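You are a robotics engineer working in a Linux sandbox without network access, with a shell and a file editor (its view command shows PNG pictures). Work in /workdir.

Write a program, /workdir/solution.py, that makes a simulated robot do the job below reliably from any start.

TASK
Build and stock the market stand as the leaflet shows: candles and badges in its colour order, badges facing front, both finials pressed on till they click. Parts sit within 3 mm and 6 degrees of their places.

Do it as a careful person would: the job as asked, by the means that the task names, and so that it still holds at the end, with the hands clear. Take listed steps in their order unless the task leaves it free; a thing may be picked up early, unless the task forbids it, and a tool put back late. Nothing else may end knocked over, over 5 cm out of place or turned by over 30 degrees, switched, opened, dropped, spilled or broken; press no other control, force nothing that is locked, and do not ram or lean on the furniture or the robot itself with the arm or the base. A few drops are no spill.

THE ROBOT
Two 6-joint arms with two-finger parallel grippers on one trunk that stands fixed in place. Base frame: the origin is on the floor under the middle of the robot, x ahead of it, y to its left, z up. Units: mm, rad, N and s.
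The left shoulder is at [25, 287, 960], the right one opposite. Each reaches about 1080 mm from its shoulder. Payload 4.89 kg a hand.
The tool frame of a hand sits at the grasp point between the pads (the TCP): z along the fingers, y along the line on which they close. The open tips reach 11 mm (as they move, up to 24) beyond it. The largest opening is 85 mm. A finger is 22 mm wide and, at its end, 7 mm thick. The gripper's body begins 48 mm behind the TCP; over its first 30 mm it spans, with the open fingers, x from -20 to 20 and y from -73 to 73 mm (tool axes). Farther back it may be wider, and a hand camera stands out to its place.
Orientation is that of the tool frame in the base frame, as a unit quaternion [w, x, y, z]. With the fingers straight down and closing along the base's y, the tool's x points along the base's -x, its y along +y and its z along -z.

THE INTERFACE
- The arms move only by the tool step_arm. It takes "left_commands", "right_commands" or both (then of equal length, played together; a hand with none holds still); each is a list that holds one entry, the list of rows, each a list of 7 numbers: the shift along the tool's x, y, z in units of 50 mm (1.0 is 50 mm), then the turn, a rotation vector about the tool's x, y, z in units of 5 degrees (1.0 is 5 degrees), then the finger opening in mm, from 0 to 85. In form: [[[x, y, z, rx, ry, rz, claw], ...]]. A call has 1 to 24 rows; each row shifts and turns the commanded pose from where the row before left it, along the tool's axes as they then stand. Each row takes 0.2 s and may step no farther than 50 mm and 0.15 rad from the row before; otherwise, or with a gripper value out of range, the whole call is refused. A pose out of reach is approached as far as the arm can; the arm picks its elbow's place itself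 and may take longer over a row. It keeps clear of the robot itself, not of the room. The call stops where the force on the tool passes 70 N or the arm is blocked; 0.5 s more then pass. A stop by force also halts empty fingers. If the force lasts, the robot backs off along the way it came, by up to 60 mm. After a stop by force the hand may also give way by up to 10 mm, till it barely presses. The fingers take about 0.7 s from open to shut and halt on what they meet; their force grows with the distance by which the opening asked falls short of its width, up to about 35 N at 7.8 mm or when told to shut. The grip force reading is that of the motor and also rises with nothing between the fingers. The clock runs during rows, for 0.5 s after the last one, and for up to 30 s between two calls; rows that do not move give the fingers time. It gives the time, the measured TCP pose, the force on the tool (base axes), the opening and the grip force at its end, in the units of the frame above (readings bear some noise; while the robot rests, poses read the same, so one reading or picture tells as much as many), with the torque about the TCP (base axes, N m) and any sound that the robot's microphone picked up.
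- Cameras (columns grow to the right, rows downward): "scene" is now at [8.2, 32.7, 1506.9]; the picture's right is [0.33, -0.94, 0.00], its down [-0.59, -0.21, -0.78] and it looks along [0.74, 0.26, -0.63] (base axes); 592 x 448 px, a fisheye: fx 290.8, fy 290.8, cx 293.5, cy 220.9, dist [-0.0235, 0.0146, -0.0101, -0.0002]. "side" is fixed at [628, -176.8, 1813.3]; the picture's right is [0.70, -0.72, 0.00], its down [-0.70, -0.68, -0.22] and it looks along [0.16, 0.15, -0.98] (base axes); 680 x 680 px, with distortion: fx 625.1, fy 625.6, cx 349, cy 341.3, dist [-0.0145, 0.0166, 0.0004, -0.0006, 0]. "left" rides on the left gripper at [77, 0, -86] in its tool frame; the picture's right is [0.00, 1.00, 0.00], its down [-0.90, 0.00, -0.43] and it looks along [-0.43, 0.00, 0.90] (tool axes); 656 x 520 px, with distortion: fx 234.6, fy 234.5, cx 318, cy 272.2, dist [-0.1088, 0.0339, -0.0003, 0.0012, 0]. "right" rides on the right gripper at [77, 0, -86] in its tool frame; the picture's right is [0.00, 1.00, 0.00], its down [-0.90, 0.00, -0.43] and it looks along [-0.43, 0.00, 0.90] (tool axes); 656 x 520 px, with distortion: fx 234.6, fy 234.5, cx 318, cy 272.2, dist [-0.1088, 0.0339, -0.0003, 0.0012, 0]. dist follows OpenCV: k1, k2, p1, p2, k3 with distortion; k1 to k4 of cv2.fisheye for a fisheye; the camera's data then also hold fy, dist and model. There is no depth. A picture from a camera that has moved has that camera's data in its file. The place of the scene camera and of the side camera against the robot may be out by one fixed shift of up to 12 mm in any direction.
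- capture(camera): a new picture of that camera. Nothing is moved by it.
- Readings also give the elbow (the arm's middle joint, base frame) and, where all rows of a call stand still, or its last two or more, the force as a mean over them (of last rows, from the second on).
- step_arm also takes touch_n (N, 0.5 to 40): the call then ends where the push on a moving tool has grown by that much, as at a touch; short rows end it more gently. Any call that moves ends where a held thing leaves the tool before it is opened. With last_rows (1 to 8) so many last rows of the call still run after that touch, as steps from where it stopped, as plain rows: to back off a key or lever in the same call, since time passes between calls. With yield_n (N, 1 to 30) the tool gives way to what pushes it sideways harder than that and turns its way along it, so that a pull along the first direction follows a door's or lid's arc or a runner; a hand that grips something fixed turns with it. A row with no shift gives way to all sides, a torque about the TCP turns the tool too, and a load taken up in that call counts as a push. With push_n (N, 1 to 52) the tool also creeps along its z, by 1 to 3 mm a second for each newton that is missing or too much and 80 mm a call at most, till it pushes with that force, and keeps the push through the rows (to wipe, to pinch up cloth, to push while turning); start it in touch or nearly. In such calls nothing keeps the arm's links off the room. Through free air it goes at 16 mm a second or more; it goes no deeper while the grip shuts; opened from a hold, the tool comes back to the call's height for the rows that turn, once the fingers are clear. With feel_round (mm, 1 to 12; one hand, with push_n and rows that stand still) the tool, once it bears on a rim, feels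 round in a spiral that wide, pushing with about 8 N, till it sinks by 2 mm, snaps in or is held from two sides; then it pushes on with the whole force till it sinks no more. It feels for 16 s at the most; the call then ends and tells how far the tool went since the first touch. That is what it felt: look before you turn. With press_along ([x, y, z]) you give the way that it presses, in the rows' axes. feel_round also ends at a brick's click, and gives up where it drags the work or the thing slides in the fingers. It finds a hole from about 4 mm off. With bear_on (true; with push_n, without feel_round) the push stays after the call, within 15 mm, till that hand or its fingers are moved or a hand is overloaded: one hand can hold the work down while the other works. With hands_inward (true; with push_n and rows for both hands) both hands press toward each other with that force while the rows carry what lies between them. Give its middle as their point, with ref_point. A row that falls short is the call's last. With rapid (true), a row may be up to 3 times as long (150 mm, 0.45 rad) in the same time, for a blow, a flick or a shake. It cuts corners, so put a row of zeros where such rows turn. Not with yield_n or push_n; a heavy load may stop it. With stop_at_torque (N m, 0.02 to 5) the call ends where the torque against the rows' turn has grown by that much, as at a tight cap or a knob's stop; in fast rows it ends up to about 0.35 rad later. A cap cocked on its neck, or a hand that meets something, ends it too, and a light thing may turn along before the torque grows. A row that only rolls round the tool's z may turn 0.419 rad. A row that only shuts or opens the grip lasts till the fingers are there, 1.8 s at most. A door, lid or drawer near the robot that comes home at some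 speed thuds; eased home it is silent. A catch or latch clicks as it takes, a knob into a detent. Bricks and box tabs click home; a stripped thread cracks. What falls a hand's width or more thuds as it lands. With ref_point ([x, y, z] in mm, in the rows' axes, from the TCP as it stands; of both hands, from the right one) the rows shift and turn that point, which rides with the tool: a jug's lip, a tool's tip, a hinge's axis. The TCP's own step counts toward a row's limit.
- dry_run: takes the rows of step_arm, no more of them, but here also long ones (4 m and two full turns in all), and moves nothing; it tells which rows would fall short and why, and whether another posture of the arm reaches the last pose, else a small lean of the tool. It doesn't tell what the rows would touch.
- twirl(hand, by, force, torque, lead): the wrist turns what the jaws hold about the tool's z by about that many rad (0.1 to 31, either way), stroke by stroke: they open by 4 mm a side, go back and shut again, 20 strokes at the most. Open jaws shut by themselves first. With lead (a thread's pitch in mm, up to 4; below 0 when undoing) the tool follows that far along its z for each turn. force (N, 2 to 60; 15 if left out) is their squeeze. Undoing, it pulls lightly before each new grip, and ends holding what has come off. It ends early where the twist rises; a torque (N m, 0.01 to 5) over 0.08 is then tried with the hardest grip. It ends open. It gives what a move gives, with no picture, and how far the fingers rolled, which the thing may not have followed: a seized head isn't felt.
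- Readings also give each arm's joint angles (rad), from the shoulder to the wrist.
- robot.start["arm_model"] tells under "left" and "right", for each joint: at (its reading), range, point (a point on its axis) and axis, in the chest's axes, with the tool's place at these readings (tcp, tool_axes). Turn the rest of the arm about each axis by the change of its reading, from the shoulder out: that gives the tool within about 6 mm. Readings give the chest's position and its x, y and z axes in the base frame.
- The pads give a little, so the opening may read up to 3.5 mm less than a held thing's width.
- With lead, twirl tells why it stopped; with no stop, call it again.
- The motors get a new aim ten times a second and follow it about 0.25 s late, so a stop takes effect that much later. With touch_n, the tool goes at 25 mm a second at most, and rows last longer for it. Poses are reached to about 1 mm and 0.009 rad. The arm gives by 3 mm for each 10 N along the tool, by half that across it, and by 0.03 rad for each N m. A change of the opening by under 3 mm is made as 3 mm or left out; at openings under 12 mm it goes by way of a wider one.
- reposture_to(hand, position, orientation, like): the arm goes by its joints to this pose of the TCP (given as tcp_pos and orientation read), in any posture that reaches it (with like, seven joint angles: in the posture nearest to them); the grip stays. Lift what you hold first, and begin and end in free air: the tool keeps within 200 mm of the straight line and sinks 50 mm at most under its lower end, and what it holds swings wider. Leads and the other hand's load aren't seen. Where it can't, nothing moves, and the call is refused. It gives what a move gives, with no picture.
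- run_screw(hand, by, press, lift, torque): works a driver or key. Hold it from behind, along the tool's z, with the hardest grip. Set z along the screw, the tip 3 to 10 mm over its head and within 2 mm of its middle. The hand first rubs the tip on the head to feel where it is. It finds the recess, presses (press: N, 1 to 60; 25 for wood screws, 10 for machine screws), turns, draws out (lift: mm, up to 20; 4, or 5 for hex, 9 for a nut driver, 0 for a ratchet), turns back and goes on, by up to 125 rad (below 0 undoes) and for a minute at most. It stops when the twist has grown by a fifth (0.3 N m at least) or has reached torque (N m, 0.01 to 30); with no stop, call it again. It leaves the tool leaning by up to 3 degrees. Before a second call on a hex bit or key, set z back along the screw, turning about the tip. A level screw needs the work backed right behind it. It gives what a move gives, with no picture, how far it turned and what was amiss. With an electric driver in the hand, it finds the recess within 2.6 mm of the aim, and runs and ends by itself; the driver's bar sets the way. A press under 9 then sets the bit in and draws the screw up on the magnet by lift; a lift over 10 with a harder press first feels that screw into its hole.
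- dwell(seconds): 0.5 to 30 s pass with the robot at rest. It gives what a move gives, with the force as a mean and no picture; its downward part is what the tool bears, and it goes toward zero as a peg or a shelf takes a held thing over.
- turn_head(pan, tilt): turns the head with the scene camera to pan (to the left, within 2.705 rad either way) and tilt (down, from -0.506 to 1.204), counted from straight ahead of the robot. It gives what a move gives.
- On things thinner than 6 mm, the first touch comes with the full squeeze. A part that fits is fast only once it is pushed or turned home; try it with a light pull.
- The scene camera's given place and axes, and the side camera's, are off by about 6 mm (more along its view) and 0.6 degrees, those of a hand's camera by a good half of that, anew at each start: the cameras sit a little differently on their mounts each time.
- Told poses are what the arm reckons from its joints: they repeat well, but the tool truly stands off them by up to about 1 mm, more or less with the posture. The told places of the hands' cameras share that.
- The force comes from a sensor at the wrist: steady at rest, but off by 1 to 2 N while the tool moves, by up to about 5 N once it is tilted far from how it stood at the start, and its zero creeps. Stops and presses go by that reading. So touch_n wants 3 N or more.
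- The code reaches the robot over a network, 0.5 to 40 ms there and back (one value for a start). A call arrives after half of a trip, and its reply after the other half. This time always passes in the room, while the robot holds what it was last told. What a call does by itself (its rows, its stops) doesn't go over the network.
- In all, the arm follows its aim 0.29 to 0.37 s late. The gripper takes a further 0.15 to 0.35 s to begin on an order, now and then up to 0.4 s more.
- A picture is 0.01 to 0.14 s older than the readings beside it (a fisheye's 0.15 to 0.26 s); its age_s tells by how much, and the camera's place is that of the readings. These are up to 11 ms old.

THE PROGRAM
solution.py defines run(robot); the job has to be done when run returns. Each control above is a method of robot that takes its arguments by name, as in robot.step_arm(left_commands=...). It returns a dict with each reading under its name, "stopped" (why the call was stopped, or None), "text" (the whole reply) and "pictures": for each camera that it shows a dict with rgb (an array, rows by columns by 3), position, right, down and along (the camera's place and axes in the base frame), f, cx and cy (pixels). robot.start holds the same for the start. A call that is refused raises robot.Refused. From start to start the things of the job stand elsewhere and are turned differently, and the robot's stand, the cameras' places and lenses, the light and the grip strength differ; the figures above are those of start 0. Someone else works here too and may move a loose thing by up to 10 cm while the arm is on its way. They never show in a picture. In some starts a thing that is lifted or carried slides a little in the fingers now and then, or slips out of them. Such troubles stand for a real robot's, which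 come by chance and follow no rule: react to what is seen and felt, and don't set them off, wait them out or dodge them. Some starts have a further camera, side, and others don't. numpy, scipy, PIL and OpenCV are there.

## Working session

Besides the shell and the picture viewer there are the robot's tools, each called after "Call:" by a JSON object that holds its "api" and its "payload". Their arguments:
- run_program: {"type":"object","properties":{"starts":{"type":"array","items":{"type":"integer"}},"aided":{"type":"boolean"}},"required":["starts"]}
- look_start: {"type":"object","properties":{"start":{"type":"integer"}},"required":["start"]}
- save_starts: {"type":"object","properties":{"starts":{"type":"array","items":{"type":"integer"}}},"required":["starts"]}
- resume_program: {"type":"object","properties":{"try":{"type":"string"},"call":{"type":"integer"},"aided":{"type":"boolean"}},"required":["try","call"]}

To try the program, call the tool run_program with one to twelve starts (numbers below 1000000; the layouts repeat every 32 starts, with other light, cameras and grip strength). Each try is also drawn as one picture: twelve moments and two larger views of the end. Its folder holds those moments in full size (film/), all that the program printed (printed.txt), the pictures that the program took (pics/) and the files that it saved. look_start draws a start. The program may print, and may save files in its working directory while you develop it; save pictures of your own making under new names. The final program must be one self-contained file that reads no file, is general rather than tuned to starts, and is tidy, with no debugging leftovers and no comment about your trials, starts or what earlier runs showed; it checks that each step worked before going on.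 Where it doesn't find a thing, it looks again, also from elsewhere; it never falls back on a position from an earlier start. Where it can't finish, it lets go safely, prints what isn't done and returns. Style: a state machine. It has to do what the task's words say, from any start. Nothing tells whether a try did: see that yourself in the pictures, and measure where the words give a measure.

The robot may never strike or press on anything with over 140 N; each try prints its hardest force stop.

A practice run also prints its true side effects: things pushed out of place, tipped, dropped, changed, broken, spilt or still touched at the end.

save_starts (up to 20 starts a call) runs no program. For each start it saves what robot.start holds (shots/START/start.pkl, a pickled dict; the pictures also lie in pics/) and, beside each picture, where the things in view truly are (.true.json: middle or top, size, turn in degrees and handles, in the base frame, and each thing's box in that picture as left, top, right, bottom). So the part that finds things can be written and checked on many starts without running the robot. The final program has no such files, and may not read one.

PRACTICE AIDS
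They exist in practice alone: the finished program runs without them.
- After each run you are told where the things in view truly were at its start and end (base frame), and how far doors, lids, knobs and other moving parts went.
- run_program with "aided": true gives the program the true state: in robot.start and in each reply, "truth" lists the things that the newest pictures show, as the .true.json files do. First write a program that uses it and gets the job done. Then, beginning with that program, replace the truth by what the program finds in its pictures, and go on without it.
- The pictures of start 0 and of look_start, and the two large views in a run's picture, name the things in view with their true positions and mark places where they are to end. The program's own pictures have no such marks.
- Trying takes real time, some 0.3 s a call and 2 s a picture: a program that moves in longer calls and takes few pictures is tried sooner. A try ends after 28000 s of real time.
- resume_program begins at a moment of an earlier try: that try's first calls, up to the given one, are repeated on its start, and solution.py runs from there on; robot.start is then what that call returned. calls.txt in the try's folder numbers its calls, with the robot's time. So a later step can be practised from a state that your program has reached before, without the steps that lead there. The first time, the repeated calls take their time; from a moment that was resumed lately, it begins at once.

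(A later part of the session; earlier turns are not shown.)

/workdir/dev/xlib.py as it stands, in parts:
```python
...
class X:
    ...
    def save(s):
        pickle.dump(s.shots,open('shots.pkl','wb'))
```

```bash
cd /workdir; ls runs/056_start263/pics | grep png | tail -n +62 | tr '\n' ' '; wc runs/056_start263/calls.txt; sed -n 230,470p runs/056_start263/calls.txt | cut -c1-170
```

```text
303_right.png 306_right.png 314_right.png 316_right.png 319_right.png 329_right.png 333_right.png 336_right.png 343_right.png 345_right.png 348_right.png 357_right.png 360_right.png 363_right.png 371_right.png 374_right.png 377_right.png 386_right.png 390_right.png 393_right.png 400_right.png 403_right.png 406_right.png 415_right.png 419_right.png 422_right.png 431_right.png 433_right.png 436_right.png 444_right.png 448_right.png 452_right.png 460_right.png 463_right.png 466_right.png 475_right.png 478_right.png 481_right.png 489_right.png 491_right.png 494_right.png 504_right.png 507_right.png 510_right.png 517_right.png 519_right.png 522_right.png 534_right.png 537_right.png 539_right.png 541_right.png 544_right.png 547_right.png 550_right.png 556_left.png 560_left.png 564_left.png 568_left.png 570_left.png 572_left.png 575_left.png 578_left.png 585_left.png 589_right.png 594_left.png 596_left.png 599_left.png 616_left.png 620_left.png 622_left.png 624_left.png 627_left.png 630_left.png 637_left.png 640_left.png 653_left.png 659_right.png 662_right.png 669_right.png 671_right.png 680_right.png 683_right.png 691_right.png 694_right.png 697_right.png 705_right.png 707_right.png 717_right.png 724_left.png 734_left.png 740_right.png 747_right.png 749_right.png 751_right.png   698  2792 14365 runs/056_start263/calls.txt
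230 349.6 s step_arm
231 351.0 s step_arm
232 351.9 s step_arm
233 353.0 s step_arm
234 353.8 s step_arm
235 353.9 s capture
236 356.9 s step_arm
237 357.7 s step_arm
238 357.8 s capture
239 359.8 s step_arm
240 362.0 s step_arm
241 362.0 s capture
242 363.3 s step_arm
243 364.4 s step_arm
244 365.6 s step_arm
245 367.5 s step_arm
246 369.2 s step_arm
247 372.9 s step_arm
248 372.9 s capture
249 374.4 s step_arm
250 374.4 s capture
251 375.6 s step_arm
252 379.5 s step_arm
253 379.5 s capture
254 380.8 s step_arm
255 381.6 s step_arm
256 383.3 s step_arm
257 384.9 s step_arm
258 386.6 s step_arm
259 388.1 s step_arm
260 389.0 s step_arm
261 390.0 s step_arm
262 390.9 s step_arm
263 390.9 s capture
264 393.8 s step_arm
265 394.7 s step_arm
266 394.7 s capture
267 396.6 s step_arm
268 398.8 s step_arm
269 398.8 s capture
270 400.1 s step_arm
271 401.1 s step_arm
272 402.4 s step_arm
273 404.3 s step_arm
274 406.0 s step_arm
275 408.4 s step_arm
276 408.4 s capture
277 409.9 s step_arm
278 410.0 s capture
279 411.2 s step_arm
280 415.2 s step_arm
281 415.2 s capture
282 416.4 s step_arm
283 417.3 s step_arm
284 418.9 s step_arm
285 420.8 s step_arm
286 422.5 s step_arm
287 423.9 s step_arm
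288 425.0 s step_arm
289 426.0 s step_arm
290 426.9 s step_arm
291 426.9 s capture
292 431.0 s step_arm
293 432.7 s step_arm
294 432.7 s capture
295 434.9 s step_arm
296 437.1 s step_arm
297 437.1 s capture
298 438.3 s step_arm
299 439.3 s step_arm
300 440.6 s step_arm
301 442.5 s step_arm
302 444.1 s step_arm
303 447.2 s step_arm
304 447.2 s capture
305 448.8 s step_arm
306 448.8 s capture
307 450.1 s step_arm
308 453.5 s step_arm
309 453.5 s capture
310 454.8 s step_arm
311 455.6 s step_arm
312 457.1 s step_arm
313 458.9 s step_arm
314 460.6 s step_arm
315 462.1 s step_arm
316 463.1 s step_arm
317 463.2 s capture
318 466.9 s step_arm
319 468.6 s step_arm
320 468.7 s capture
321 470.2 s step_arm
322 473.1 s step_arm
323 473.1 s capture
324 474.4 s step_arm
325 475.5 s step_arm
326 476.7 s step_arm
327 478.6 s step_arm
328 480.3 s step_arm
329 483.4 s step_arm
330 483.4 s capture
331 484.7 s step_arm
332 486.0 s step_arm
333 486.0 s capture
334 487.4 s step_arm
335 491.1 s step_arm
336 491.1 s capture
337 492.5 s step_arm
338 493.4 s step_arm
339 494.2 s step_arm
340 495.9 s step_arm
341 500.7 s step_arm
342 501.9 s step_arm
343 503.6 s step_arm
344 504.7 s step_arm
345 504.7 s capture
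346 505.9 s step_arm
347 507.9 s step_arm
348 508.0 s capture
349 509.5 s step_arm
350 512.3 s step_arm
351 512.4 s capture
352 513.5 s step_arm
353 514.5 s step_arm
354 515.8 s step_arm
355 517.6 s step_arm
356 519.3 s step_arm
357 521.9 s step_arm
358 522.0 s capture
359 523.5 s step_arm
360 524.8 s step_arm
361 524.8 s capture
362 526.2 s step_arm
363 530.3 s step_arm
364 530.4 s capture
365 531.9 s step_arm
366 532.7 s step_arm
367 534.2 s step_arm
368 539.1 s step_arm
369 540.4 s step_arm
370 542.0 s step_arm
371 543.1 s step_arm
372 543.1 s capture
373 544.6 s step_arm
374 547.5 s step_arm
375 548.3 s step_arm
376 548.3 s capture
377 549.7 s step_arm
378 552.5 s step_arm
379 552.6 s capture
380 553.7 s step_arm
381 554.8 s step_arm
382 556.0 s step_arm
383 557.9 s step_arm
384 559.6 s step_arm
385 562.6 s step_arm
386 563.5 s step_arm
387 563.5 s capture
388 565.4 s step_arm
389 565.4 s capture
390 566.8 s step_arm
391 570.9 s step_arm
392 570.9 s capture
393 572.4 s step_arm
394 573.2 s step_arm
395 574.9 s step_arm
396 579.8 s step_arm
397 581.1 s step_arm
398 582.7 s step_arm
399 583.8 s step_arm
400 583.8 s capture
401 585.3 s step_arm
402 587.8 s step_arm
403 588.6 s step_arm
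404 588.7 s capture
405 590.1 s step_arm
406 592.9 s step_arm
407 592.9 s capture
408 594.2 s step_arm
409 595.2 s step_arm
410 596.5 s step_arm
411 598.4 s step_arm
412 600.0 s step_arm
413 602.5 s step_arm
414 603.4 s step_arm
415 603.4 s capture
416 605.1 s step_arm
417 606.4 s step_arm
418 606.4 s capture
419 608.0 s step_arm
420 612.0 s step_arm
421 612.0 s capture
422 613.5 s step_arm
423 614.4 s step_arm
424 616.0 s step_arm
425 620.9 s step_arm
426 622.2 s step_arm
427 623.8 s step_arm
428 624.9 s step_arm
429 625.0 s capture
430 627.1 s step_arm
431 628.9 s step_arm
432 628.9 s capture
433 630.0 s step_arm
434 633.3 s step_arm
435 633.3 s capture
436 634.5 s step_arm
437 635.6 s step_arm
438 636.8 s step_arm
439 638.7 s step_arm
440 640.4 s step_arm
441 643.8 s step_arm
442 644.7 s step_arm
443 644.7 s capture
444 646.4 s step_arm
445 646.4 s capture
446 647.8 s step_arm
447 651.6 s step_arm
448 651.6 s capture
449 653.2 s step_arm
450 654.1 s step_arm
451 654.9 s step_arm
452 656.4 s step_arm
453 658.9 s step_arm
454 660.2 s step_arm
455 662.0 s step_arm
456 663.1 s step_arm
457 663.1 s capture
458 667.6 s step_arm
459 669.6 s step_arm
460 669.6 s capture
461 670.7 s step_arm
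462 674.0 s step_arm
463 674.1 s capture
464 675.2 s step_arm
465 676.3 s step_arm
466 677.5 s step_arm
467 679.4 s step_arm
468 681.7 s step_arm
469 683.9 s step_arm
470 684.0 s capture
```

View /workdir/runs/056_start263/film.png

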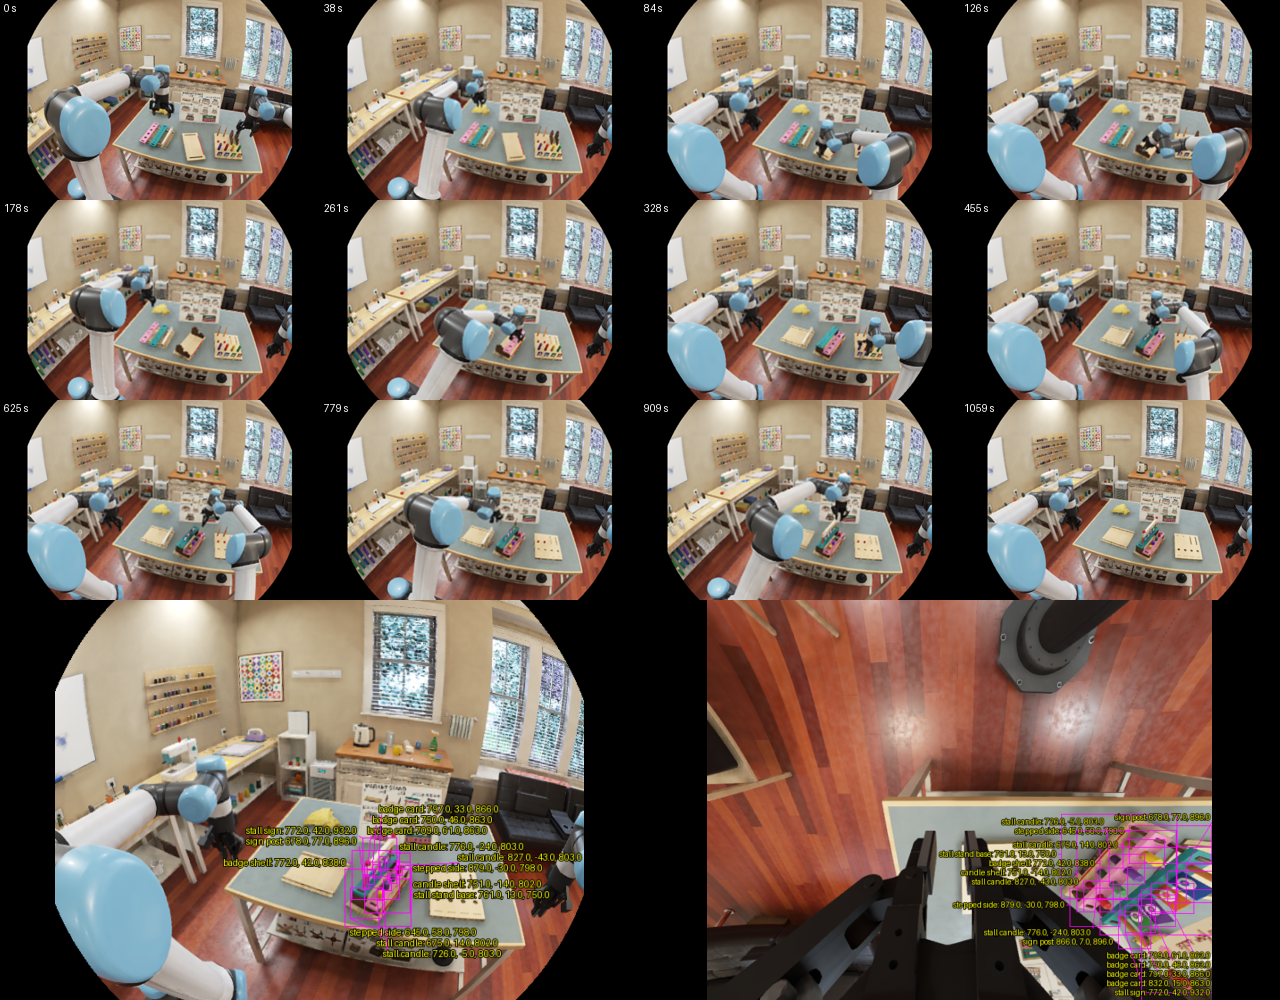

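```bash
cd /workdir; cat src/g_job.py
```

```text
# ---------------------------------------------------------------------------
# The job
# ---------------------------------------------------------------------------

# Poses to look over the table from: position, yaw and tilt.
TOURS = {
    "right": [((860, -290, 1000), 0, 0), ((880, -240, 980), 0, 20), ((900, -20, 950), 0, 45),
              ((870, 10, 1000), 0, 20), ((790, 10, 1000), 0, 0)],
    "left": [((800, 320, 1000), 0, 0), ((900, 320, 980), 0, 10)],
}
DETOURS = [(0, 0, 0), (-20, 40, 20), (20, -40, 10), (-50, 0, 40)]       # shifts of the tours for further looks
LOOK_HEIGHT = 920.0
TWIST_PER_MM = 1.5              # degrees that the base turns in the grip for each mm that it pries the fingers apart

MAX_SLIDES, MAX_MISHAPS = 7, 12


class Step:
    """A place on the base or the tray, the part that belongs there, and the steps whose parts carry it."""

    def __init__(self, kind, colour, root, place, supports=()):
        self.kind, self.colour, self.root, self.place, self.supports = kind, colour, root, place, supports
        self.ledges = (TRAY_TOP - place[2, 3],) if root.kind == "tray" else HANDLING[kind].ledges
        self.depth = self.ledges[0]
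        self.part, self.proud, self.clicked, self.passed, self.presses = None, False, False, False, 0

    def __str__(self):
        return f"{self.colour} {self.kind}"

    def carrier(self):
        if not self.supports:
            return self.root
        return self.supports[0].part if len(self.supports) == 1 else self.supports[0].part.parent

    def seat(self):
        """Where the part has to go, as its supports really stand."""
        if not self.supports:
            return self.root.world() @ self.place
        x, y, z = self.place[:3, 3]
        first, last = self.supports[0], self.supports[-1]
        xs = (x - 50, x + 50) if first is last else (first.place[0, 3], last.place[0, 3])
        left, right = [carry(support.part.world() @ inverse(support.place), (at, y, z + self.depth))
                       for support, at in zip((first, last), xs)]
        yaw = np.degrees(np.arctan2(*(right - left)[1::-1]))
        return at_height(pose((left + right) / 2), TABLE_Z + z) @ turn(EZ, yaw)


def leaflet_steps(base, badges, candles):
    sides = [Step("side", "brown", base, shift(x, 0, 8) @ turn(EZ, 90)) for x in (-125, 125)]
    lower = Step("candle shelf", "pink", base, shift(0, -30, 56), sides)
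    upper = Step("badge shelf", "teal", base, shift(0, 30, 92), sides)
    posts = [Step("post", "amber", base, shift(x, 30, 93), [upper]) for x in (-100, 100)]
    sign = Step("sign", "cream", base, shift(0, 30, 174), posts)
    return (sides + [lower, upper]
            + [Step("badge", colour, base, shift(44 * i, 30, 95), [upper]) for colour, i in zip(badges, ROW)]
            + [Step("candle", colour, base, shift(54 * i, -30, 20), [lower]) for colour, i in zip(candles, ROW)]
            + posts + [sign] + [Step("finial", "red", base, shift(x, 30, 211), [sign]) for x in (-100, 100)])


class Job:
    """The state machine. Each state is a method that returns the next one; a Trouble leads to recover."""

    def __init__(self, robot):
        self.refused = robot.Refused
        self.hands = [Hand(robot, "left"), Hand(robot, "right")]
        self.left, self.right = self.hands
        self.things, self.parts, self.steps, self.views = [], [], [], []
        self.hand = self.base = self.tray = self.leaflet = self.tray_places = self.room_at = self.area = None
        self.step = self.plan = self.goal = self.lost = None
        self.slides, self.mishaps, self.misses, self.unread, self.inspected = 0, 0, [], set(), False

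    def run(self):
        state = self.survey
        while state:
            try:
                log("state", state.__name__, quiet=True)  #dev
                state = state()
            except (Trouble, self.refused) as trouble:
                print(f"{self.step or state.__name__}: {trouble}")
                log("TROUBLE", state.__name__, trouble)  #dev
                state = None if state == self.give_up else self.recover

    # ----- moving -----

    def other_hand(self, hand):
        return self.right if hand is self.left else self.left

    def use(self, hand):
        """Park the other arm, so that this one has the table to itself."""
        if hand is not self.hand:
            self.park(self.other_hand(hand))
            self.hand = hand

    def park(self, hand):
        self.travel(hand, tool_pose((470, 460 * hand.sign, 1050)))

    def travel(self, hand, goal):
        for T in route(hand, goal, self.things):
            if (distance(T, hand.tool) > 1.5 or angle(T, hand.tool) > 1) and not hand.go(T, 32 if hand.load else 45):
                raise Trouble(f"the {hand.name} arm was stopped: {hand.stopped}")
        if distance(goal, hand.tool) > 8:
            raise Trouble(f"the {hand.name} arm fell short")

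    def withdraw(self, slant=0):
        """Open the fingers and draw them off the part."""
        hand, part = self.hand, self.plan.part
        hand.grip(self.plan.grip.opening)
        clear = HANDLING[part.kind].rise(part.world(), hand.tool)
        goal = hand.within_reach(pose(way_out(hand.tool, slant) * (clear + 10)) @ hand.tool)
        hand.glide((goal - hand.tool)[:3, 3], 15)

    def draw_out(self, height):
        """Raise the held part gently out of what it sits in. Where that comes along, set it back: False."""
        hand, start = self.hand, self.hand.tool
        hand.ease()
        for aside in (1, -2, 2, -1):
            free = hand.rise(start[2, 3] + height - hand.tool[2, 3], 3.5, touch_n=4.5)
            log("draw", round(hand.tool[2, 3] - start[2, 3], 1), hand.force - hand.free_force, quiet=free)  #dev
            if hand.force[2] < hand.free_force[2] - 4.5:
                break
            if free:
                return True
            hand.glide(0.7 * aside * hand.tool[:3, 1])
        hand.glide((start - hand.tool)[:3, 3], 3.0, touch_n=10)
        return False

    # ----- looking -----

    def look_from(self, hand, T):
        """A view from the pose T, or from as little over it as is safe."""
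        self.use(hand)
        obstacles = obstacles_of(self.things, but=hand.load)
        tools = [hand.within_reach(shift(z=z) @ T) for z in range(0, 200, 15)]
        self.travel(hand, next((T for T in tools if is_clear(hand, T, obstacles)), tools[-1]))
        return hand.look()

    def sample(self, hand):
        return next(view for view in self.views if view.hand is hand)

    def tour(self, hand):
        detour = pose(DETOURS[self.mishaps % len(DETOURS)])
        return [self.look_from(hand, detour @ tool_pose(*stop)) for stop in TOURS[hand.name]]

    def circle(self, hand, thing, yaws, height):
        """Views of a thing, from this height or as little more as is safe, with the hand turned by each of the yaws."""
        views, sample = [], self.sample(hand)
        obstacles = obstacles_of(self.things, but=hand.load)
        for yaw in yaws:
            for z in np.arange(height, 1130, 30):
                over = at_height(pose(thing.middle()), z) @ turn(EZ, yaw)
                tools = [hand.within_reach(over @ tool_pose((x, y, 0), 0, tilt))
                         for x in (-40, 0, 40) for y in (-50, 0, 50) for tilt in (0, 20)]
                tools = [T for T in tools if hand.strain(T) < np.inf and is_clear(hand, T, obstacles)]
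                if tools:
                    views.append(self.look_from(hand, max(tools, key=lambda T: sample.moved_to(T).coverage(thing))))
                    break
        return views

    def step_aside(self):
        """A view from beside where the hand is, which shows the face of what it has just let go."""
        hand, obstacles = self.hand, obstacles_of(self.things)
        tools = [hand.within_reach(shift(z=z) @ hand.tool @ shift(y=y)) for z in (0, 20, 40, 80) for y in (-50, 50)]
        return self.look_from(hand, next((T for T in tools if is_clear(hand, T, obstacles)), hand.tool))

    def find(self, kind, colour, views, z, yaws, spread, play=SETTLED):
        (score, T), = ColourMap(views).places(SHAPES[kind].marks, shift(z=z), yaws, 1)
        thing = Thing(kind, colour, T, play)
        fit(views, {thing: spread}, self.things, (12, 8, 4, 2))
        log("find", kind, round(score, 2), thing.pose[:3, 3], round(yaw_of(thing.pose), 1), round(lean_of(thing.pose), 1), round(agreement(views, [thing], self.things), 2))  #dev
        if score < 0.4:
            raise Trouble(f"the {kind} is not to be seen")
        self.things.append(thing)
        return thing

    def find_again(self, root):
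        """Look at the base or the tray from above, and find it also where it has been moved."""
        before = root.pose  #dev
        views = self.circle(self.hand, root, (0,), 980 + 25 * (self.mishaps % 3))
        if track(views, root, self.things) < 0.8:
            views += self.circle(self.hand, root, (-45, 45), 1020)
            seek_moved(views, root, self.things)
            if track(views, root, self.things) < 0.5:
                raise Trouble(f"the {root.kind} is not to be seen")
        log("again", root.kind, root.pose[:3, 3], round(yaw_of(root.pose), 1), tw(before, root.pose), len(views), round(agreement(views, [root], self.things), 2))  #dev

    def fill_tray(self, views):
        def add(kind, colour, T):
            part = Thing(kind, colour, T)
            part.seat(self.tray.pose @ T, self.tray)
            self.tray_places[part] = T
            self.parts.append(part)
            self.things.append(part)
            return part

        for x in (35, 90):
            add("side", "brown", shift(x, 70, 4) @ turn(EZ, 90))
        for x in (-90, -30):
            add("post", "amber", shift(x, 115, 5))
        for kind, y, colours in (("badge", -120, BADGE_FIGURE.colours), ("candle", -55, CANDLE_FIGURE.colours)):
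            row = [add(kind, None, shift(58 * i, y, 4)) for i in ROW]
            table = [[presence(views, Thing(kind, colour, part.world()), []) for colour in colours] for part in row]
            order, _, lead = best_order(np.sqrt(table), colours)
            log(kind, order, round(lead, 2))  #dev
            if lead < 0.4:
                raise Trouble(f"the {kind}s in the tray cannot be told apart")
            for part, colour in zip(row, order):
                part.colour = colour
        on_tray = ColourMap(views, self.things, around(self.tray.pose[:2, 3], 130))
        for score, T in on_tray.places(SHAPES["finial"].marks, shift(z=TABLE_Z + TRAY_TOP), [0], 2):
            log("finial", round(score, 2), (inverse(self.tray.pose) @ T)[:3, 3])  #dev
            finial = add("finial", "red", inverse(self.tray.pose) @ T)
            finial.home, finial.play = None, UPRIGHT
            del self.tray_places[finial]
            fit(views, {finial: finial.play}, self.things, (8, 4, 2))

    def spot(self):
        """Look at the part that is to be taken, and bring its pose up to date."""
        part, view = self.plan.part, self.hand.look()
        before = part.world()
        agreed = track([view], part.lineage()[-1], self.things)
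        log("spot", tw(before, part.world()), round(agreed, 2), edge_count([view], [part], self.things), round(presence([view], part, self.things), 2), quiet=agreed > 0.7 and distance(before, part.world()) < 2.5)  #dev
        if agreed >= 0.5 and not is_missing([view], part, self.things):
            self.hand.trust(view)
        elif lean_of(before) > 6 and not part.parent and agreed > 0.25:
            part.pose = before          # the search saw this fallen part better than one close look does
        else:
            raise Trouble(f"the {part.kind} is not where it was")

    def sight(self, resting=False):
        """Look at the held part and at its seat, and bring both up to date."""
        hand, root, view = self.hand, self.step.root, self.hand.look()
        before = hand.load.pose, root.pose  #dev
        track_load([view], hand.load, self.things, resting)
        agreed = track([view], root, self.things)
        log("sight part", tw(before[0], hand.load.pose), edge_count([view], [hand.load], self.things), "root", tw(before[1], root.pose)[[0, 1, 5]], round(agreed, 2))  #dev
        if agreed < (0.5 if root is self.base else 0.3):
            raise Trouble(f"the {root.kind} is not where it was")
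        hand.trust(view)
        return view

    # ----- states: getting ready -----

    def survey(self):
        """Find the base, the tray and the leaflet, and learn how the right hand's camera sits."""
        self.things, self.parts, self.tray_places = [], [], {}
        for hand in self.hands:
            hand.claw, hand.mount, hand.cast = 20.0, hand.told_mount, None
        self.views = views = self.tour(self.right)
        self.base = self.find("base", "wood", views, TABLE_Z, FULL_TURN, ON_TABLE)
        self.tray = self.find("tray", "wood", views, TABLE_Z, FULL_TURN, ON_TABLE)
        self.leaflet = self.find("leaflet", "cream", views[1:3], TABLE_Z, np.arange(-150, -30, 3.0), LEANING)
        views += self.circle(self.right, self.base, (-60, 75), 950)
        self.calibrate([self.base, self.tray])
        self.fill_tray(views)
        return self.survey_rack

    def calibrate(self, things):
        fit(self.views, dict.fromkeys(things, ON_TABLE), self.things, (10, 6, 3, 2, 2), calibrate=True)
        errors = [outline_errors([view], [thing], self.things) for view in self.views for thing in things]
        log("calibrate", self.base.pose[:3, 3], round(yaw_of(self.base.pose), 2), [round((e < 1.2).mean(), 2) for e in errors if len(e) > 200])  #dev
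        if any(np.percentile(each, 35) > 1.2 for each in errors if len(each) > 200):
            raise Trouble("the pictures do not agree with each other")

    def survey_rack(self):
        """Learn how the left hand's camera sits, and find the shelves and the sign."""
        views = self.tour(self.left)
        self.views = self.views + views
        views += self.circle(self.left, self.base, (0, -75, 60), 950)
        self.views += views[len(TOURS["left"]):]
        self.calibrate([self.base])
        for kind, colour in (("candle shelf", "pink"), ("badge shelf", "teal"), ("sign", "cream")):
            self.parts.append(self.find(kind, colour, views, RACK_Z, HALF_TURN, ON_RACK, LOOSE))
        for part in self.parts[-3:]:
            seek_on_rack(views, part, self.things)
            log("rack", part.pose[:3, 3], round(agreement(views, [part], self.things), 2))  #dev
        colours = ColourMap(self.views, self.things)
        self.room_at, self.area = colours.room_around(self.base), colours.table_area()
        log("area", np.array(self.area).ravel())  #dev
        return self.read_leaflet

    def read_leaflet(self):
        fit(self.views, {self.leaflet: LEANING}, self.things, (12, 8, 4, 2))
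        badges, candles = [figure.read(self.views, self.leaflet) for figure in (BADGE_FIGURE, CANDLE_FIGURE)]
        if not (badges and candles):
            raise Trouble("the colours on the leaflet are not clear")
< truncated lines 286-499 >
...n self.offset()[2]

    def rest_on_rim(self):
        """Take the held part to be level and at the height of the rim of its seat."""
        part, tool = self.plan.part, self.hand.tool
        swing = np.cross(part.pose[:3, 2], tool[2, :3])[1]
        part.pose = pose(PAD_MIDDLE) @ pose(axes=spin(swing * EY)) @ pose(-PAD_MIDDLE) @ part.pose
        part.home = part.pose = inverse(tool) @ shift(z=self.step.depth - self.offset()[2]) @ part.world()

    def gauge(self):
        """Rest the part on the rim of its seat. That levels it and tells its height, so a look shows the rest."""
        hand, part, step = self.hand, self.plan.part, self.step
        beside = HANDLING[part.kind].beside
        aside = pose(self.seat_axes()[:3, :2] @ (beside or (0, 0)))
        height = max(self.offset()[2], step.depth + 4) if beside else step.depth + 8
        while hand.strain(aside @ self.seated_tool(height)) == np.inf and height > step.depth + 8:
            height -= 4
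        if not hand.go(aside @ self.seated_tool(height), touch_n=8):
            raise Trouble("the part met something")
        hand.free_force = hand.force
        if not beside or self.sink(8, (step.depth,), 8.0) < step.depth - 6:
            self.sight()
            return self.insert
        before = part.pose  #dev
        self.rest_on_rim()
        view = self.sight(resting=True)
        self.rest_on_rim()
        fit([view], {part: part.play * (1, 1, 0.05, 1, 0.1, 1)}, self.things, (6, 3, 2))
        part.home = part.pose
        log("gauge", tw(before, part.pose), "off", tw(self.seat_axes(), part.world()), edge_count([view], [part], self.things))  #dev
        return self.insert

    def insert(self):
        """Lower the part into its seat; where it lands on a ledge, hop round till it goes on.

        A part that spans two supports and lands on one dips onto the other, which then goes along with the hops.
        """
        hand, step, hop = self.hand, self.step, self.step.depth + 2.5
        hand.sounds = ""
        hand.rise(hop + 0.5 - self.offset()[2])
        if angle(hand.tool, self.seated_tool(0)) > 0.4:
            hand.go(pose(self.seat_axes()[:3, :2] @ likeliest_spot(self.misses)) @ self.seated_tool(hop + 0.5))
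        dip = 5.0 if len(step.supports) > 1 else 1.5
        for _ in range(8 if len(step.supports) > 1 else 4):
            self.hover(likeliest_spot(self.misses), hop)
            height = self.sink(9, (*step.ledges, 0), 7.5 if step.kind == "side" else 4.5)
            if height < {"finial": 6.5, "side": 4.5}.get(step.kind, min(step.ledges) / 4):
                return self.settle
            self.misses.append(self.offset()[:2])
            ledge = min(step.ledges, key=lambda level: abs(level - height))
            if not ledge - dip < height < ledge + 1.5:
                break
            hop = min(ledge + 2.5, height + 4)
        if len(self.misses) >= 8 + 4 * self.mishaps or not self.draw_out(max(step.depth - height, 0) + 4 + 2 * dip):
            raise Trouble("the part does not go in")
        return self.gauge

    def settle(self):
        """Push a finial, or a side that sticks, on as far as the fingers' hold allows."""
        kind = self.step.kind
        if (kind == "finial" and "snap" not in self.hand.sounds) or (kind == "side" and self.offset()[2] > 2.2):
            if self.sink(16, (0,)) < -3.5 and not self.hand.bears():
                raise Trouble("nothing bears the part")
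        self.step.clicked = "snap" in self.hand.sounds
        return self.release

    def release(self):
        part, step = self.plan.part, self.step
        step.proud = self.offset()[2] > 2.2
        self.hand.let_go()
        part.seat(step.seat(), step.carrier())
        step.part, step.presses = part, 0
        self.withdraw()
        return self.verify

    def lose(self, step, why):
        """Take it that a step's part is no longer in its seat."""
        self.lost, step.part = step.part, None
        self.lost.lay(self.lost.world())
        raise Trouble(why)

    def verify(self):
        """See that the part sits in its place; press it down where that is in doubt or where it has to click."""
        step, part, view = self.step, self.step.part, self.step_aside()
        if track([view], step.root, self.things) < 0.5:
            raise Trouble(f"the {step.root.kind} is not where it was")
        log("verify", tw(step.seat(), part.world()), edge_count([view], [part], self.things), round(presence([view], part, self.things, -1), 2))  #dev
        if is_missing([view], part, self.things):
            self.lose(step, "the part did not stay in its seat")
        doubtful = step.proud or agreement([view], [part], self.things) < 0.5
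        if step.presses < (2 if step.kind == "finial" and not step.clicked else 1 if doubtful else 0):
            return self.press_down
        if step.root is self.base and not step.passed:
            step.passed, self.mishaps = True, 0
        return self.read_badge if part in self.unread else self.choose

    def read_badge(self):
        """Look at a badge that has lain with its front hidden, and so may have been stood on its head."""
        step, part = self.step, self.step.part
        self.unread.remove(part)
        found = plan_reading(part, [self.sample(hand) for hand in self.hands], self.things)
        if found:
            views = [self.look_from(*found)]
            track(views, step.root, self.things)
            if is_upside_down(views, part):
                print(f"{step}: it is upside down and has to be turned over")
                part.lay(on_its_head(part, part.world()), IN_SEAT)
                step.part = None
        return self.choose

    def press_down(self):
        """Press on top of the part with the shut fingers, which also tells how high it stands."""
        step = self.step
        step.presses += 1
        step.part.seat(step.seat(), step.carrier())
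        hand, T = plan_press(step.part, self.hands, self.things)
        self.use(hand)
        hand.claw, hand.sounds = 0.0, ""
        self.travel(hand, hand.within_reach(shift(z=step.depth + 8) @ T))
        view = hand.look()
        track([view], step.root, self.things)
        hand.trust(view)
        T = plan_press(step.part, [hand], self.things)[1]
        if hand.go(shift(z=5) @ T, 3.0, touch_n=4):
            hand.rise(-10, 1.5, touch_n=4)
        log("on top", hand.name, tool_angles(T), (hand.tool - T)[:3, 3], hand.force)  #dev
        for force in (28, 40, 52) if step.kind == "finial" else (10,):
            if "snap" not in hand.sounds and hand.tool[2, 3] > T[2, 3] - 4:
                hand.press(force)
                log("press", force, (hand.tool - T)[:3, 3], hand.force)  #dev
        height = hand.tool[2, 3] - T[2, 3]
        hand.rise(30, 10)
        hand.grip(30.0)
        step.clicked |= "snap" in hand.sounds
        if abs(height) > 3.5 and not step.clicked:
            self.lose(step, "the part does not sit right")
        step.proud = False
        return self.verify

    # ----- states: putting things right, and ending -----

    def recover(self):
        """Draw the hand clear, look where things are now, and go on from there."""
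        hand, plan, step = self.hand, self.plan, self.step
        self.mishaps, self.inspected = self.mishaps + 1, False
        if self.mishaps > MAX_MISHAPS:
            return self.give_up
        if not self.steps:
            return self.survey
        if hand.load and self.goal is not None and self.find_resting_place():
            return self.set_down
        if hand.load:
            sunk = step.depth + 9 - self.offset()[2]
            if sunk > 2 and np.hypot(*self.offset()[:2]) < 10 and not self.draw_out(sunk):
                return self.release
            self.find_again(step.root)
            return self.show
        if plan and hand is plan.hand and distance(hand.tool, self.grip_pose()) < plan.clear:
            self.withdraw(plan.slant)
        if plan and plan.part is not self.base and not step.part:
            self.lost = plan.part
        self.find_again(self.base)
        if self.lost:
            return self.search
        if step and step.part:
            return self.verify
        return self.choose if self.steps[0].part else self.make_room

    def replan(self):
        """Go on with the held part. Where its seat has got out of reach, put it into the tray or onto the table."""
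        hand, part = self.hand, self.plan.part
        handling, obstacles = HANDLING[part.kind], obstacles_of(self.things, but=part)
        for step in [self.step] + self.stopovers(part):
            tools, strains = handling.strains(hand, step.seat(), inverse(part.pose))
            cost, i = roomiest(hand, tools, strains, self.plan.grip.width + 4, obstacles)
            if cost < np.inf:
                self.step, self.plan.seat_turn = step, handling.turns[i]
                return self.bring
        if not self.find_resting_place():
            raise Trouble("the seat is out of reach")
        return self.set_down

    def find_resting_place(self):
        """Make a free place on the table the goal for the held part, if the hand reaches one."""
        hand, part = self.hand, self.hand.load
        stance = pose(axes=spin(np.cross(hand.tool[:3, 2], -EZ)) @ part.world()[:3, :3])
        rests = resting_poses(part, [stance], part.middle(), self.things, self.room_at)
        self.goal = next((T for T in rests if hand.strain(T @ inverse(part.pose)) < np.inf), None)
        self.plan.seat_turn = np.eye(4)
        return self.goal is not None

    def set_down(self):
        """Lay the held part on the table at the goal."""
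        hand = self.hand
        T = self.goal @ self.plan.seat_turn @ inverse(hand.load.pose)
        self.travel(hand, hand.within_reach(shift(z=SAG) @ T))
        if hand.go(shift(z=4) @ T, 3.5, touch_n=5):
            hand.rise(-8, 1.5, touch_n=5)
        self.lost, self.mishaps = hand.load, self.mishaps + 1
        hand.let_go()
        self.withdraw()
        return self.search

    def views_round(self, part, height):
        hand = self.left if part.middle()[1] > 60 else self.right
        hand.claw = 20.0
        return self.circle(hand, part, (0, -65, 65), height)

    def seek(self, views, part):
        """Whether the views show the part somewhere on the table, and closer ones bear that out."""
        known = part, part.world(), self.things, self.area
        return (seek_part(views, *known, self.area)
                and seek_part(views + self.views_round(part, 880), *known, around(part.middle(), 60)))

    def search(self):
        """Look for a part that is not where it was taken to be: round its old place, then all over the table."""
        part, step, self.plan, self.goal = self.lost, self.step, None, None
        if distance(part.world(), self.tray.pose) < 260:
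            self.use(self.right)
            self.find_again(self.tray)
        views = self.views_round(part, 960)
        track(views, part, self.things)
        log("search", part.middle(), round(presence(views, part, self.things), 2), edge_count(views, [part], self.things))  #dev
        if presence(views, part, self.things) < 0.7 or agreement(views, [part], self.things) < 0.85:
            if not (self.seek(views, part) or self.seek(self.tour(self.left) + self.tour(self.right), part)):
                raise Trouble("the part is not to be seen")
            log("found", part.middle(), part.world()[:3, 2], part.world()[:3, 1])  #dev
        self.lost = None
        if not part.parent:
            rest(part, self.things)
        if part.kind == "badge" and part.world()[2, 1] > -0.7 and lean_of(part.world()) > 45:
            self.unread.add(part)
        if part in self.tray_places and is_at(part, self.tray.pose @ self.tray_places[part]):
            part.seat(self.tray.pose @ self.tray_places[part], self.tray)
        elif is_at(part, step.seat()):
            part.seat(step.seat(), step.carrier())
            step.part, step.proud, step.presses = part, True, 0
            return self.verify
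        return self.choose if self.steps[0].part or not part.parent else self.make_room

    def square_up(self):
        """Ease the shelves to the back of their play, which makes up for the badges' leaning forward in their slots."""
        base, found = self.base, plan_push(self.base, self.hands, self.things)
        if not found:
            return self.inspect
        hand, push = found
        self.use(hand)
        hand.claw, short = 0.0, shift(y=-8) @ push
        self.travel(hand, base.pose @ STANDOFF @ push)
        view = hand.look()
        if track([view], base, self.things) < 0.5:
            raise Trouble("the stand is not where it was")
        hand.trust(view)
        if hand.go(base.pose @ short, 5.0, touch_n=5):
            log('before', hand.name, tool_angles(hand.tool).round(), hand.force @ base.pose[:3, :3])  #dev
            hand.go(base.pose @ push, 1.0, touch_n=10)
        log('pushed', hand.stopped, hand.force @ base.pose[:3, :3], (inverse(base.pose) @ hand.tool - push)[:3, 3])  #dev
        hand.follow([hand.within_reach(base.pose @ T) for T in (short, STANDOFF @ push)])
        hand.grip(20.0)
        return self.inspect

    def inspect(self):
        """Look the stand over, before the sign goes on and at the end. A part that is astray is taken again."""
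        self.plan, views = None, self.circle(self.hand, self.base, (0, -60, 60), 1000)
        if track(views, self.base, self.things) < 0.5:
            raise Trouble("the stand is not where it was")
        log("inspect", [(round(float(presence(views, s.part, self.things)), 1), round(agreement(views, [s.part], self.things), 1)) for s in self.steps if s.part])  #dev
        self.inspected = True
        for self.step in self.steps:
            part = self.step.part
            if not part:
                return self.choose
            if (part.kind == "post" and has_tipped(views, part, self.things)) or is_missing(views, part, self.things):
                self.lose(self.step, "the part is no longer in its seat")
        self.step = None
        return self.finish

    def finish(self):
        for hand in self.hands:
            self.park(hand)
        loose = sum(step.kind == "finial" and not step.clicked for step in self.steps)
        print(f"Not done: no click was heard from {loose} finial(s)." if loose else "The stand is built and stocked.")

    def give_up(self):
        """Say what is left, lay down what is held, and draw the arms back."""
        left = ", ".join(str(step) for step in self.steps if not step.part) or "the last check"
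        print("Not done:", left if self.steps else "nothing is built, as not all things could be made out")
        if self.hand and self.hand.load and self.find_resting_place():
            self.set_down()
        for hand in self.hands:
            self.park(hand)


def run(robot):
    Job(robot).run()
```

```bash
cd /workdir; sed -n 284,502p src/g_job.py
```

```text
        if not (badges and candles):
            raise Trouble("the colours on the leaflet are not clear")
        print(f"The leaflet shows the badges {', '.join(badges)} and the candles {', '.join(candles)}.")
        self.steps, self.mishaps = leaflet_steps(self.base, badges, candles), 0
        return self.make_room

    def parts_for(self, step):
        return [part for part in self.parts
                if (part.kind, part.colour) == (step.kind, step.colour) and self.base not in part.lineage()]

    def make_room(self):
        """Draw the bare base to where the arms reach all its places, if they do so badly where it lies."""
        demands = [(self.parts_for(step)[0], step.place) for step in self.steps
                   if step.kind in ("side", "badge", "finial") and abs(step.place[0, 3]) > 50]
        found = self.slides < MAX_SLIDES and plan_slide(self.base, demands, self.hands, self.things, self.room_at)
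        if not found:
            return self.choose
        self.plan, self.goal = found
        log("slide to", self.goal[:3, 3], round(yaw_of(self.goal)), self.plan.hand.name, round(self.plan.cost, 1))  #dev
        return self.approach

    def slide(self):
        """Draw the base to its goal. Where it has twisted and pried the fingers apart, turn them square with it."""
        hand, base = self.hand, self.base
        grip, width = inverse(base.pose) @ hand.tool, hand.opening
        hand.follow([T @ grip for T in slide_path(base.pose, self.goal)[1:]], touch_n=25)
        log("slid", hand.stopped, hand.force, hand.opening, twist_between(self.goal @ grip, hand.tool)[:3])  #dev
        for _ in range(3):
            if hand.opening > width + 0.8:
                twist = np.copysign(TWIST_PER_MM * (hand.opening - width), hand.torque[2])
                hand.go(hand.tool @ turn(hand.tool[2, :3], twist))
                log("untwist", twist, hand.opening, hand.torque)  #dev
        drawn = hand.tool @ inverse(grip)
        base.pose = shift(*drawn[:2, 3], TABLE_Z) @ turn(EZ, yaw_of(drawn))
        self.slides += 1
        self.withdraw()
        self.find_again(base)
        return self.make_room

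    # ----- states: taking a part -----

    def stopovers(self, part):
        """Steps that put a part into one of the tray's free places for its kind, either way round."""
        free = [T for other, T in self.tray_places.items() if other.kind == part.kind and other.parent is not self.tray]
        yaws = (0, 180) if part.kind in ("side", "badge") else (0,)
        return [Step(part.kind, part.colour, self.tray, place @ turn(EZ, yaw)) for place in free for yaw in yaws]

    def best_plan(self, parts, steps):
        """The cheapest plan that brings one of the parts to the seat of one of the steps, with that step."""
        plans = [(plan_move(part, part.as_seated(), step.seat(), self.hands, self.things), step)
                 for part in parts for step in steps]
        return min((one for one in plans if one[0]), key=lambda one: one[0].cost, default=(None, self.step))

    def next_step(self):
        return next((step for step in self.steps if not step.part), None)

    def choose(self):
        """Plan the next step. A fallen part may have to go by way of the tray, or be laid down afresh."""
        self.step = step = self.next_step()
        self.plan = self.goal = None
        if not step:
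            return self.square_up
        if self.mishaps > MAX_MISHAPS:
            return self.give_up
        self.plan, _ = self.best_plan(self.parts_for(step), [step])
        if self.plan and step.kind == "sign" and not self.inspected:
            return self.inspect
        part = min(self.parts_for(step), key=lambda part: bool(part.parent))
        if not self.plan:
            stopovers = [other for other in self.stopovers(part)
                         if plan_move(part, other.seat(), step.seat(), self.hands, self.things)]
            self.plan, self.step = self.best_plan([part], stopovers)
        if not self.plan:
            goals = [step.seat()] + [other.seat() for other in stopovers]
            self.plan, self.goal = plan_turn_over(part, goals, self.hands, self.things, self.room_at)
        if not self.plan:
            self.lost = None if part.parent else part
            return self.nudge
        log("==", str(self.step), self.plan.hand.name, tool_angles(self.plan.grip.pose).round(), round(self.plan.cost, 1), self.step.root.kind if self.goal is None else self.goal[:3, 3])  #dev
        return self.approach

    def nudge(self):
        """Push a part that no grip can take clear of what hems it in, or nearer to the robot."""
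        found = self.lost and plan_nudge(self.lost, self.hands, self.things, self.area, self.mishaps)
        if found:
            hand, first, last, rolls = found
            self.use(hand)
            hand.claw = 0.0
            self.travel(hand, hand.within_reach(shift(z=30) @ first))
            if hand.go(shift(z=5) @ first, 5.0, touch_n=4):
                hand.go(shift(z=-6 * rolls) @ first, 1.5, touch_n=4)
            if rolls:
                hand.rise(-1.2)
            log("nudge", hand.name, tool_angles(first).round(), tool_angles(last).round(), (last - first)[:3, 3], rolls, (hand.tool - first)[:3, 3], hand.force)  #dev
            hand.go(shift(z=hand.tool[2, 3] - first[2, 3]) @ last, 4.0, touch_n=6)
            swept = (hand.tool - first)[:3, 3] * (1, 1, 0)
            self.lost.pose = pose(swept / 2 if rolls else swept) @ self.lost.pose
            hand.glide(-3 * unit(swept))
            hand.rise(30, 10)
        raise Trouble("no grip reaches both the part and its place")

    def grip_pose(self, short=0.0):
        """The tool's pose for the grip, or that far short of it."""
        T = self.plan.part.as_seated() @ self.plan.pick_turn
        return pose(way_out(T @ self.plan.grip.pose, self.plan.slant) * short) @ T @ self.plan.grip.pose

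    def approach(self):
        hand, over = self.plan.hand, self.grip_pose(self.plan.clear)
        self.use(hand)
        hand.claw = self.plan.grip.opening
        self.travel(hand, hand.within_reach(at_height(over, max(LOOK_HEIGHT, over[2, 3]))))
        self.spot()
        return self.descend

    def descend(self):
        hand, guard = self.hand, {"touch_n": 6} if lean_of(self.plan.part.world()) > 6 else {}
        if not (hand.go(self.grip_pose(self.plan.clear), 25, **guard) and hand.go(self.grip_pose(6), touch_n=6)):
            raise Trouble("the fingers met something")
        self.spot()
        hand.free_force = hand.force
        hand.go(self.grip_pose(3), touch_n=4)
        hand.glide((self.grip_pose() - hand.tool)[:3, 3], 2.0, touch_n=4)
        if self.plan.grip.grounded and not hand.bears():
            hand.rise(-4, 1.0, touch_n=3.5)
        log("at grip", twist_between(self.grip_pose(), hand.tool)[:3], hand.stopped, hand.force, quiet=not hand.stopped)  #dev
        return self.grasp

    def grasp(self):
        hand, plan = self.hand, self.plan
        held, before = inverse(hand.tool) @ plan.part.world() @ plan.pick_turn, hand.force
        if plan.grip.grounded:          # fingers that miss a flat part must not shut against the ground
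            hand.grip(plan.grip.width - 3)
        if not plan.grip.grounded or hand.opening > plan.grip.width - 1.5:
            hand.grip(0.0)
        log("grasp", hand.opening, hand.force - before, twist_between(inverse(plan.grip.pose), held)[:3])  #dev
        if hand.claw or not -4 < hand.opening - plan.grip.width < 2:
            raise Trouble("the fingers did not close on the part")
        if plan.part is self.base:
            return self.slide
        hand.take(plan.part, plan.grip.squared(held))
        return self.lift

    def lift(self):
        hand, plan = self.hand, self.plan
        if not self.draw_out(FIRST_LIFT):
            hand.let_go()
            raise Trouble("the part does not come free")
        away = way_out(hand.tool, plan.slant) * plan.clear
        if np.hypot(*away[:2]) > 5:
            hand.glide(away, 5.0, touch_n=6)
        if self.goal is not None:
            return self.set_down
        # A part held by the pads' corners creeps out of them till it is upright, so there is no time to show it.
        return self.bring if plan.grip.grounded or plan.grip in HANDLING[plan.part.kind].grips else self.show

    def show(self):
        """Hold the part up before the other hand's camera, which sees from the side how it lies in the fingers."""
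        hand, other, part = self.hand, self.other_hand(self.hand), self.plan.part
        self.travel(hand, tool_pose((560, 20 * hand.sign, 1060)))
        views = [hand.look()]
        other.claw = 20.0
        self.travel(other, tool_pose((575, 140 * other.sign, 1055), 0, 0, -35 * other.sign))
        views.append(other.look())
        self.park(other)
        before = part.pose  #dev
        hand.take(part, part.pose)
        track_load(views, part, self.things)
        part.home, part.play = part.pose, np.minimum(part.play, 0.4)
        log("show", tw(before, part.pose), [edge_count([view], [part], self.things) for view in views], views[1].wobble[:3])  #dev
        return self.replan

    # ----- states: seating it -----

    def seated_tool(self, height):
        """The tool's pose with the held part this high over its seat."""
        return shift(z=height) @ self.step.seat() @ self.plan.seat_turn @ inverse(self.plan.part.pose)

    def seat_axes(self):
        return self.step.seat() @ self.plan.seat_turn

    def offset(self):
        """The held part's position from its seat, in the axes that it will have there."""
        return (inverse(self.seat_axes()) @ self.plan.part.world())[:3, 3]

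    def bring(self):
        """Carry the part over all that stands on the base, and see that the base is still there."""
        hand, step = self.hand, self.step
        low = step.depth + SAG
        high = top_of([thing for thing in self.things if step.root in thing.lineage()]) + SAG - step.seat()[2, 3]
        for height in (high, low) if high > low + 12 else (low,):
            self.travel(hand, hand.within_reach(self.seated_tool(height)))
            self.sight()
        self.misses = []
        return self.gauge

    def hover(self, aside, height):
        """Shift the held part to this place over its seat."""
        self.hand.ease()
        for _ in range(2):
            miss = (self.seat_axes() @ pose((*aside, height)) - self.plan.part.world())[:3, 3]
            if np.hypot(*miss[:2]) > 0.45 or abs(miss[2]) > 1.5:
                self.hand.glide(miss)

    def sink(self, force, floors, beyond=4.5):
        """Lower the held part till it bears with the force, or is held up when a little beyond one of the floors."""
        hand = self.hand
        for floor in floors:
            now = self.offset()[2]
            heights = np.arange(floor - beyond, now - 0.5, 1.5)
            heights = np.r_[heights[heights < floor + 6], heights[heights >= floor + 6][::2]][::-1]
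            if len(heights):
                hand.follow([shift(z=height - now) @ hand.tool for height in heights], touch_n=force)
                log("sink", force, self.offset(), "TOUCH" if hand.stopped else "", hand.force - hand.free_force, quiet=not hand.bears())  #dev
                if hand.bears():
                    break
        return self.offset()[2]

    def rest_on_rim(self):
        """Take the held part to be level and at the height of the rim of its seat."""
```

```bash
cd /workdir; cat > /tmp/m.py <<'E'
import sys,glob
from PIL import Image, ImageDraw
run=sys.argv[1]; ids=sys.argv[2:]
ims=[]
for i in ids:
    f=glob.glob(f'runs/{run}/pics/{i}_*.png')[0]
    im=Image.open(f).convert('RGB'); ImageDraw.Draw(im).text((5,5),f,fill='yellow'); ims.append(im)
w,h=ims[0].size; n=3
o=Image.new('RGB',(w*n,h*((len(ims)+n-1)//n)))
for k,im in enumerate(ims): o.paste(im,(w*(k%n),h*(k//n)))
o.save('v/a.png')
E
python /tmp/m.py 056_start263 306 314 316 319 329 343 345 348 357
```

```text
(no output)
```

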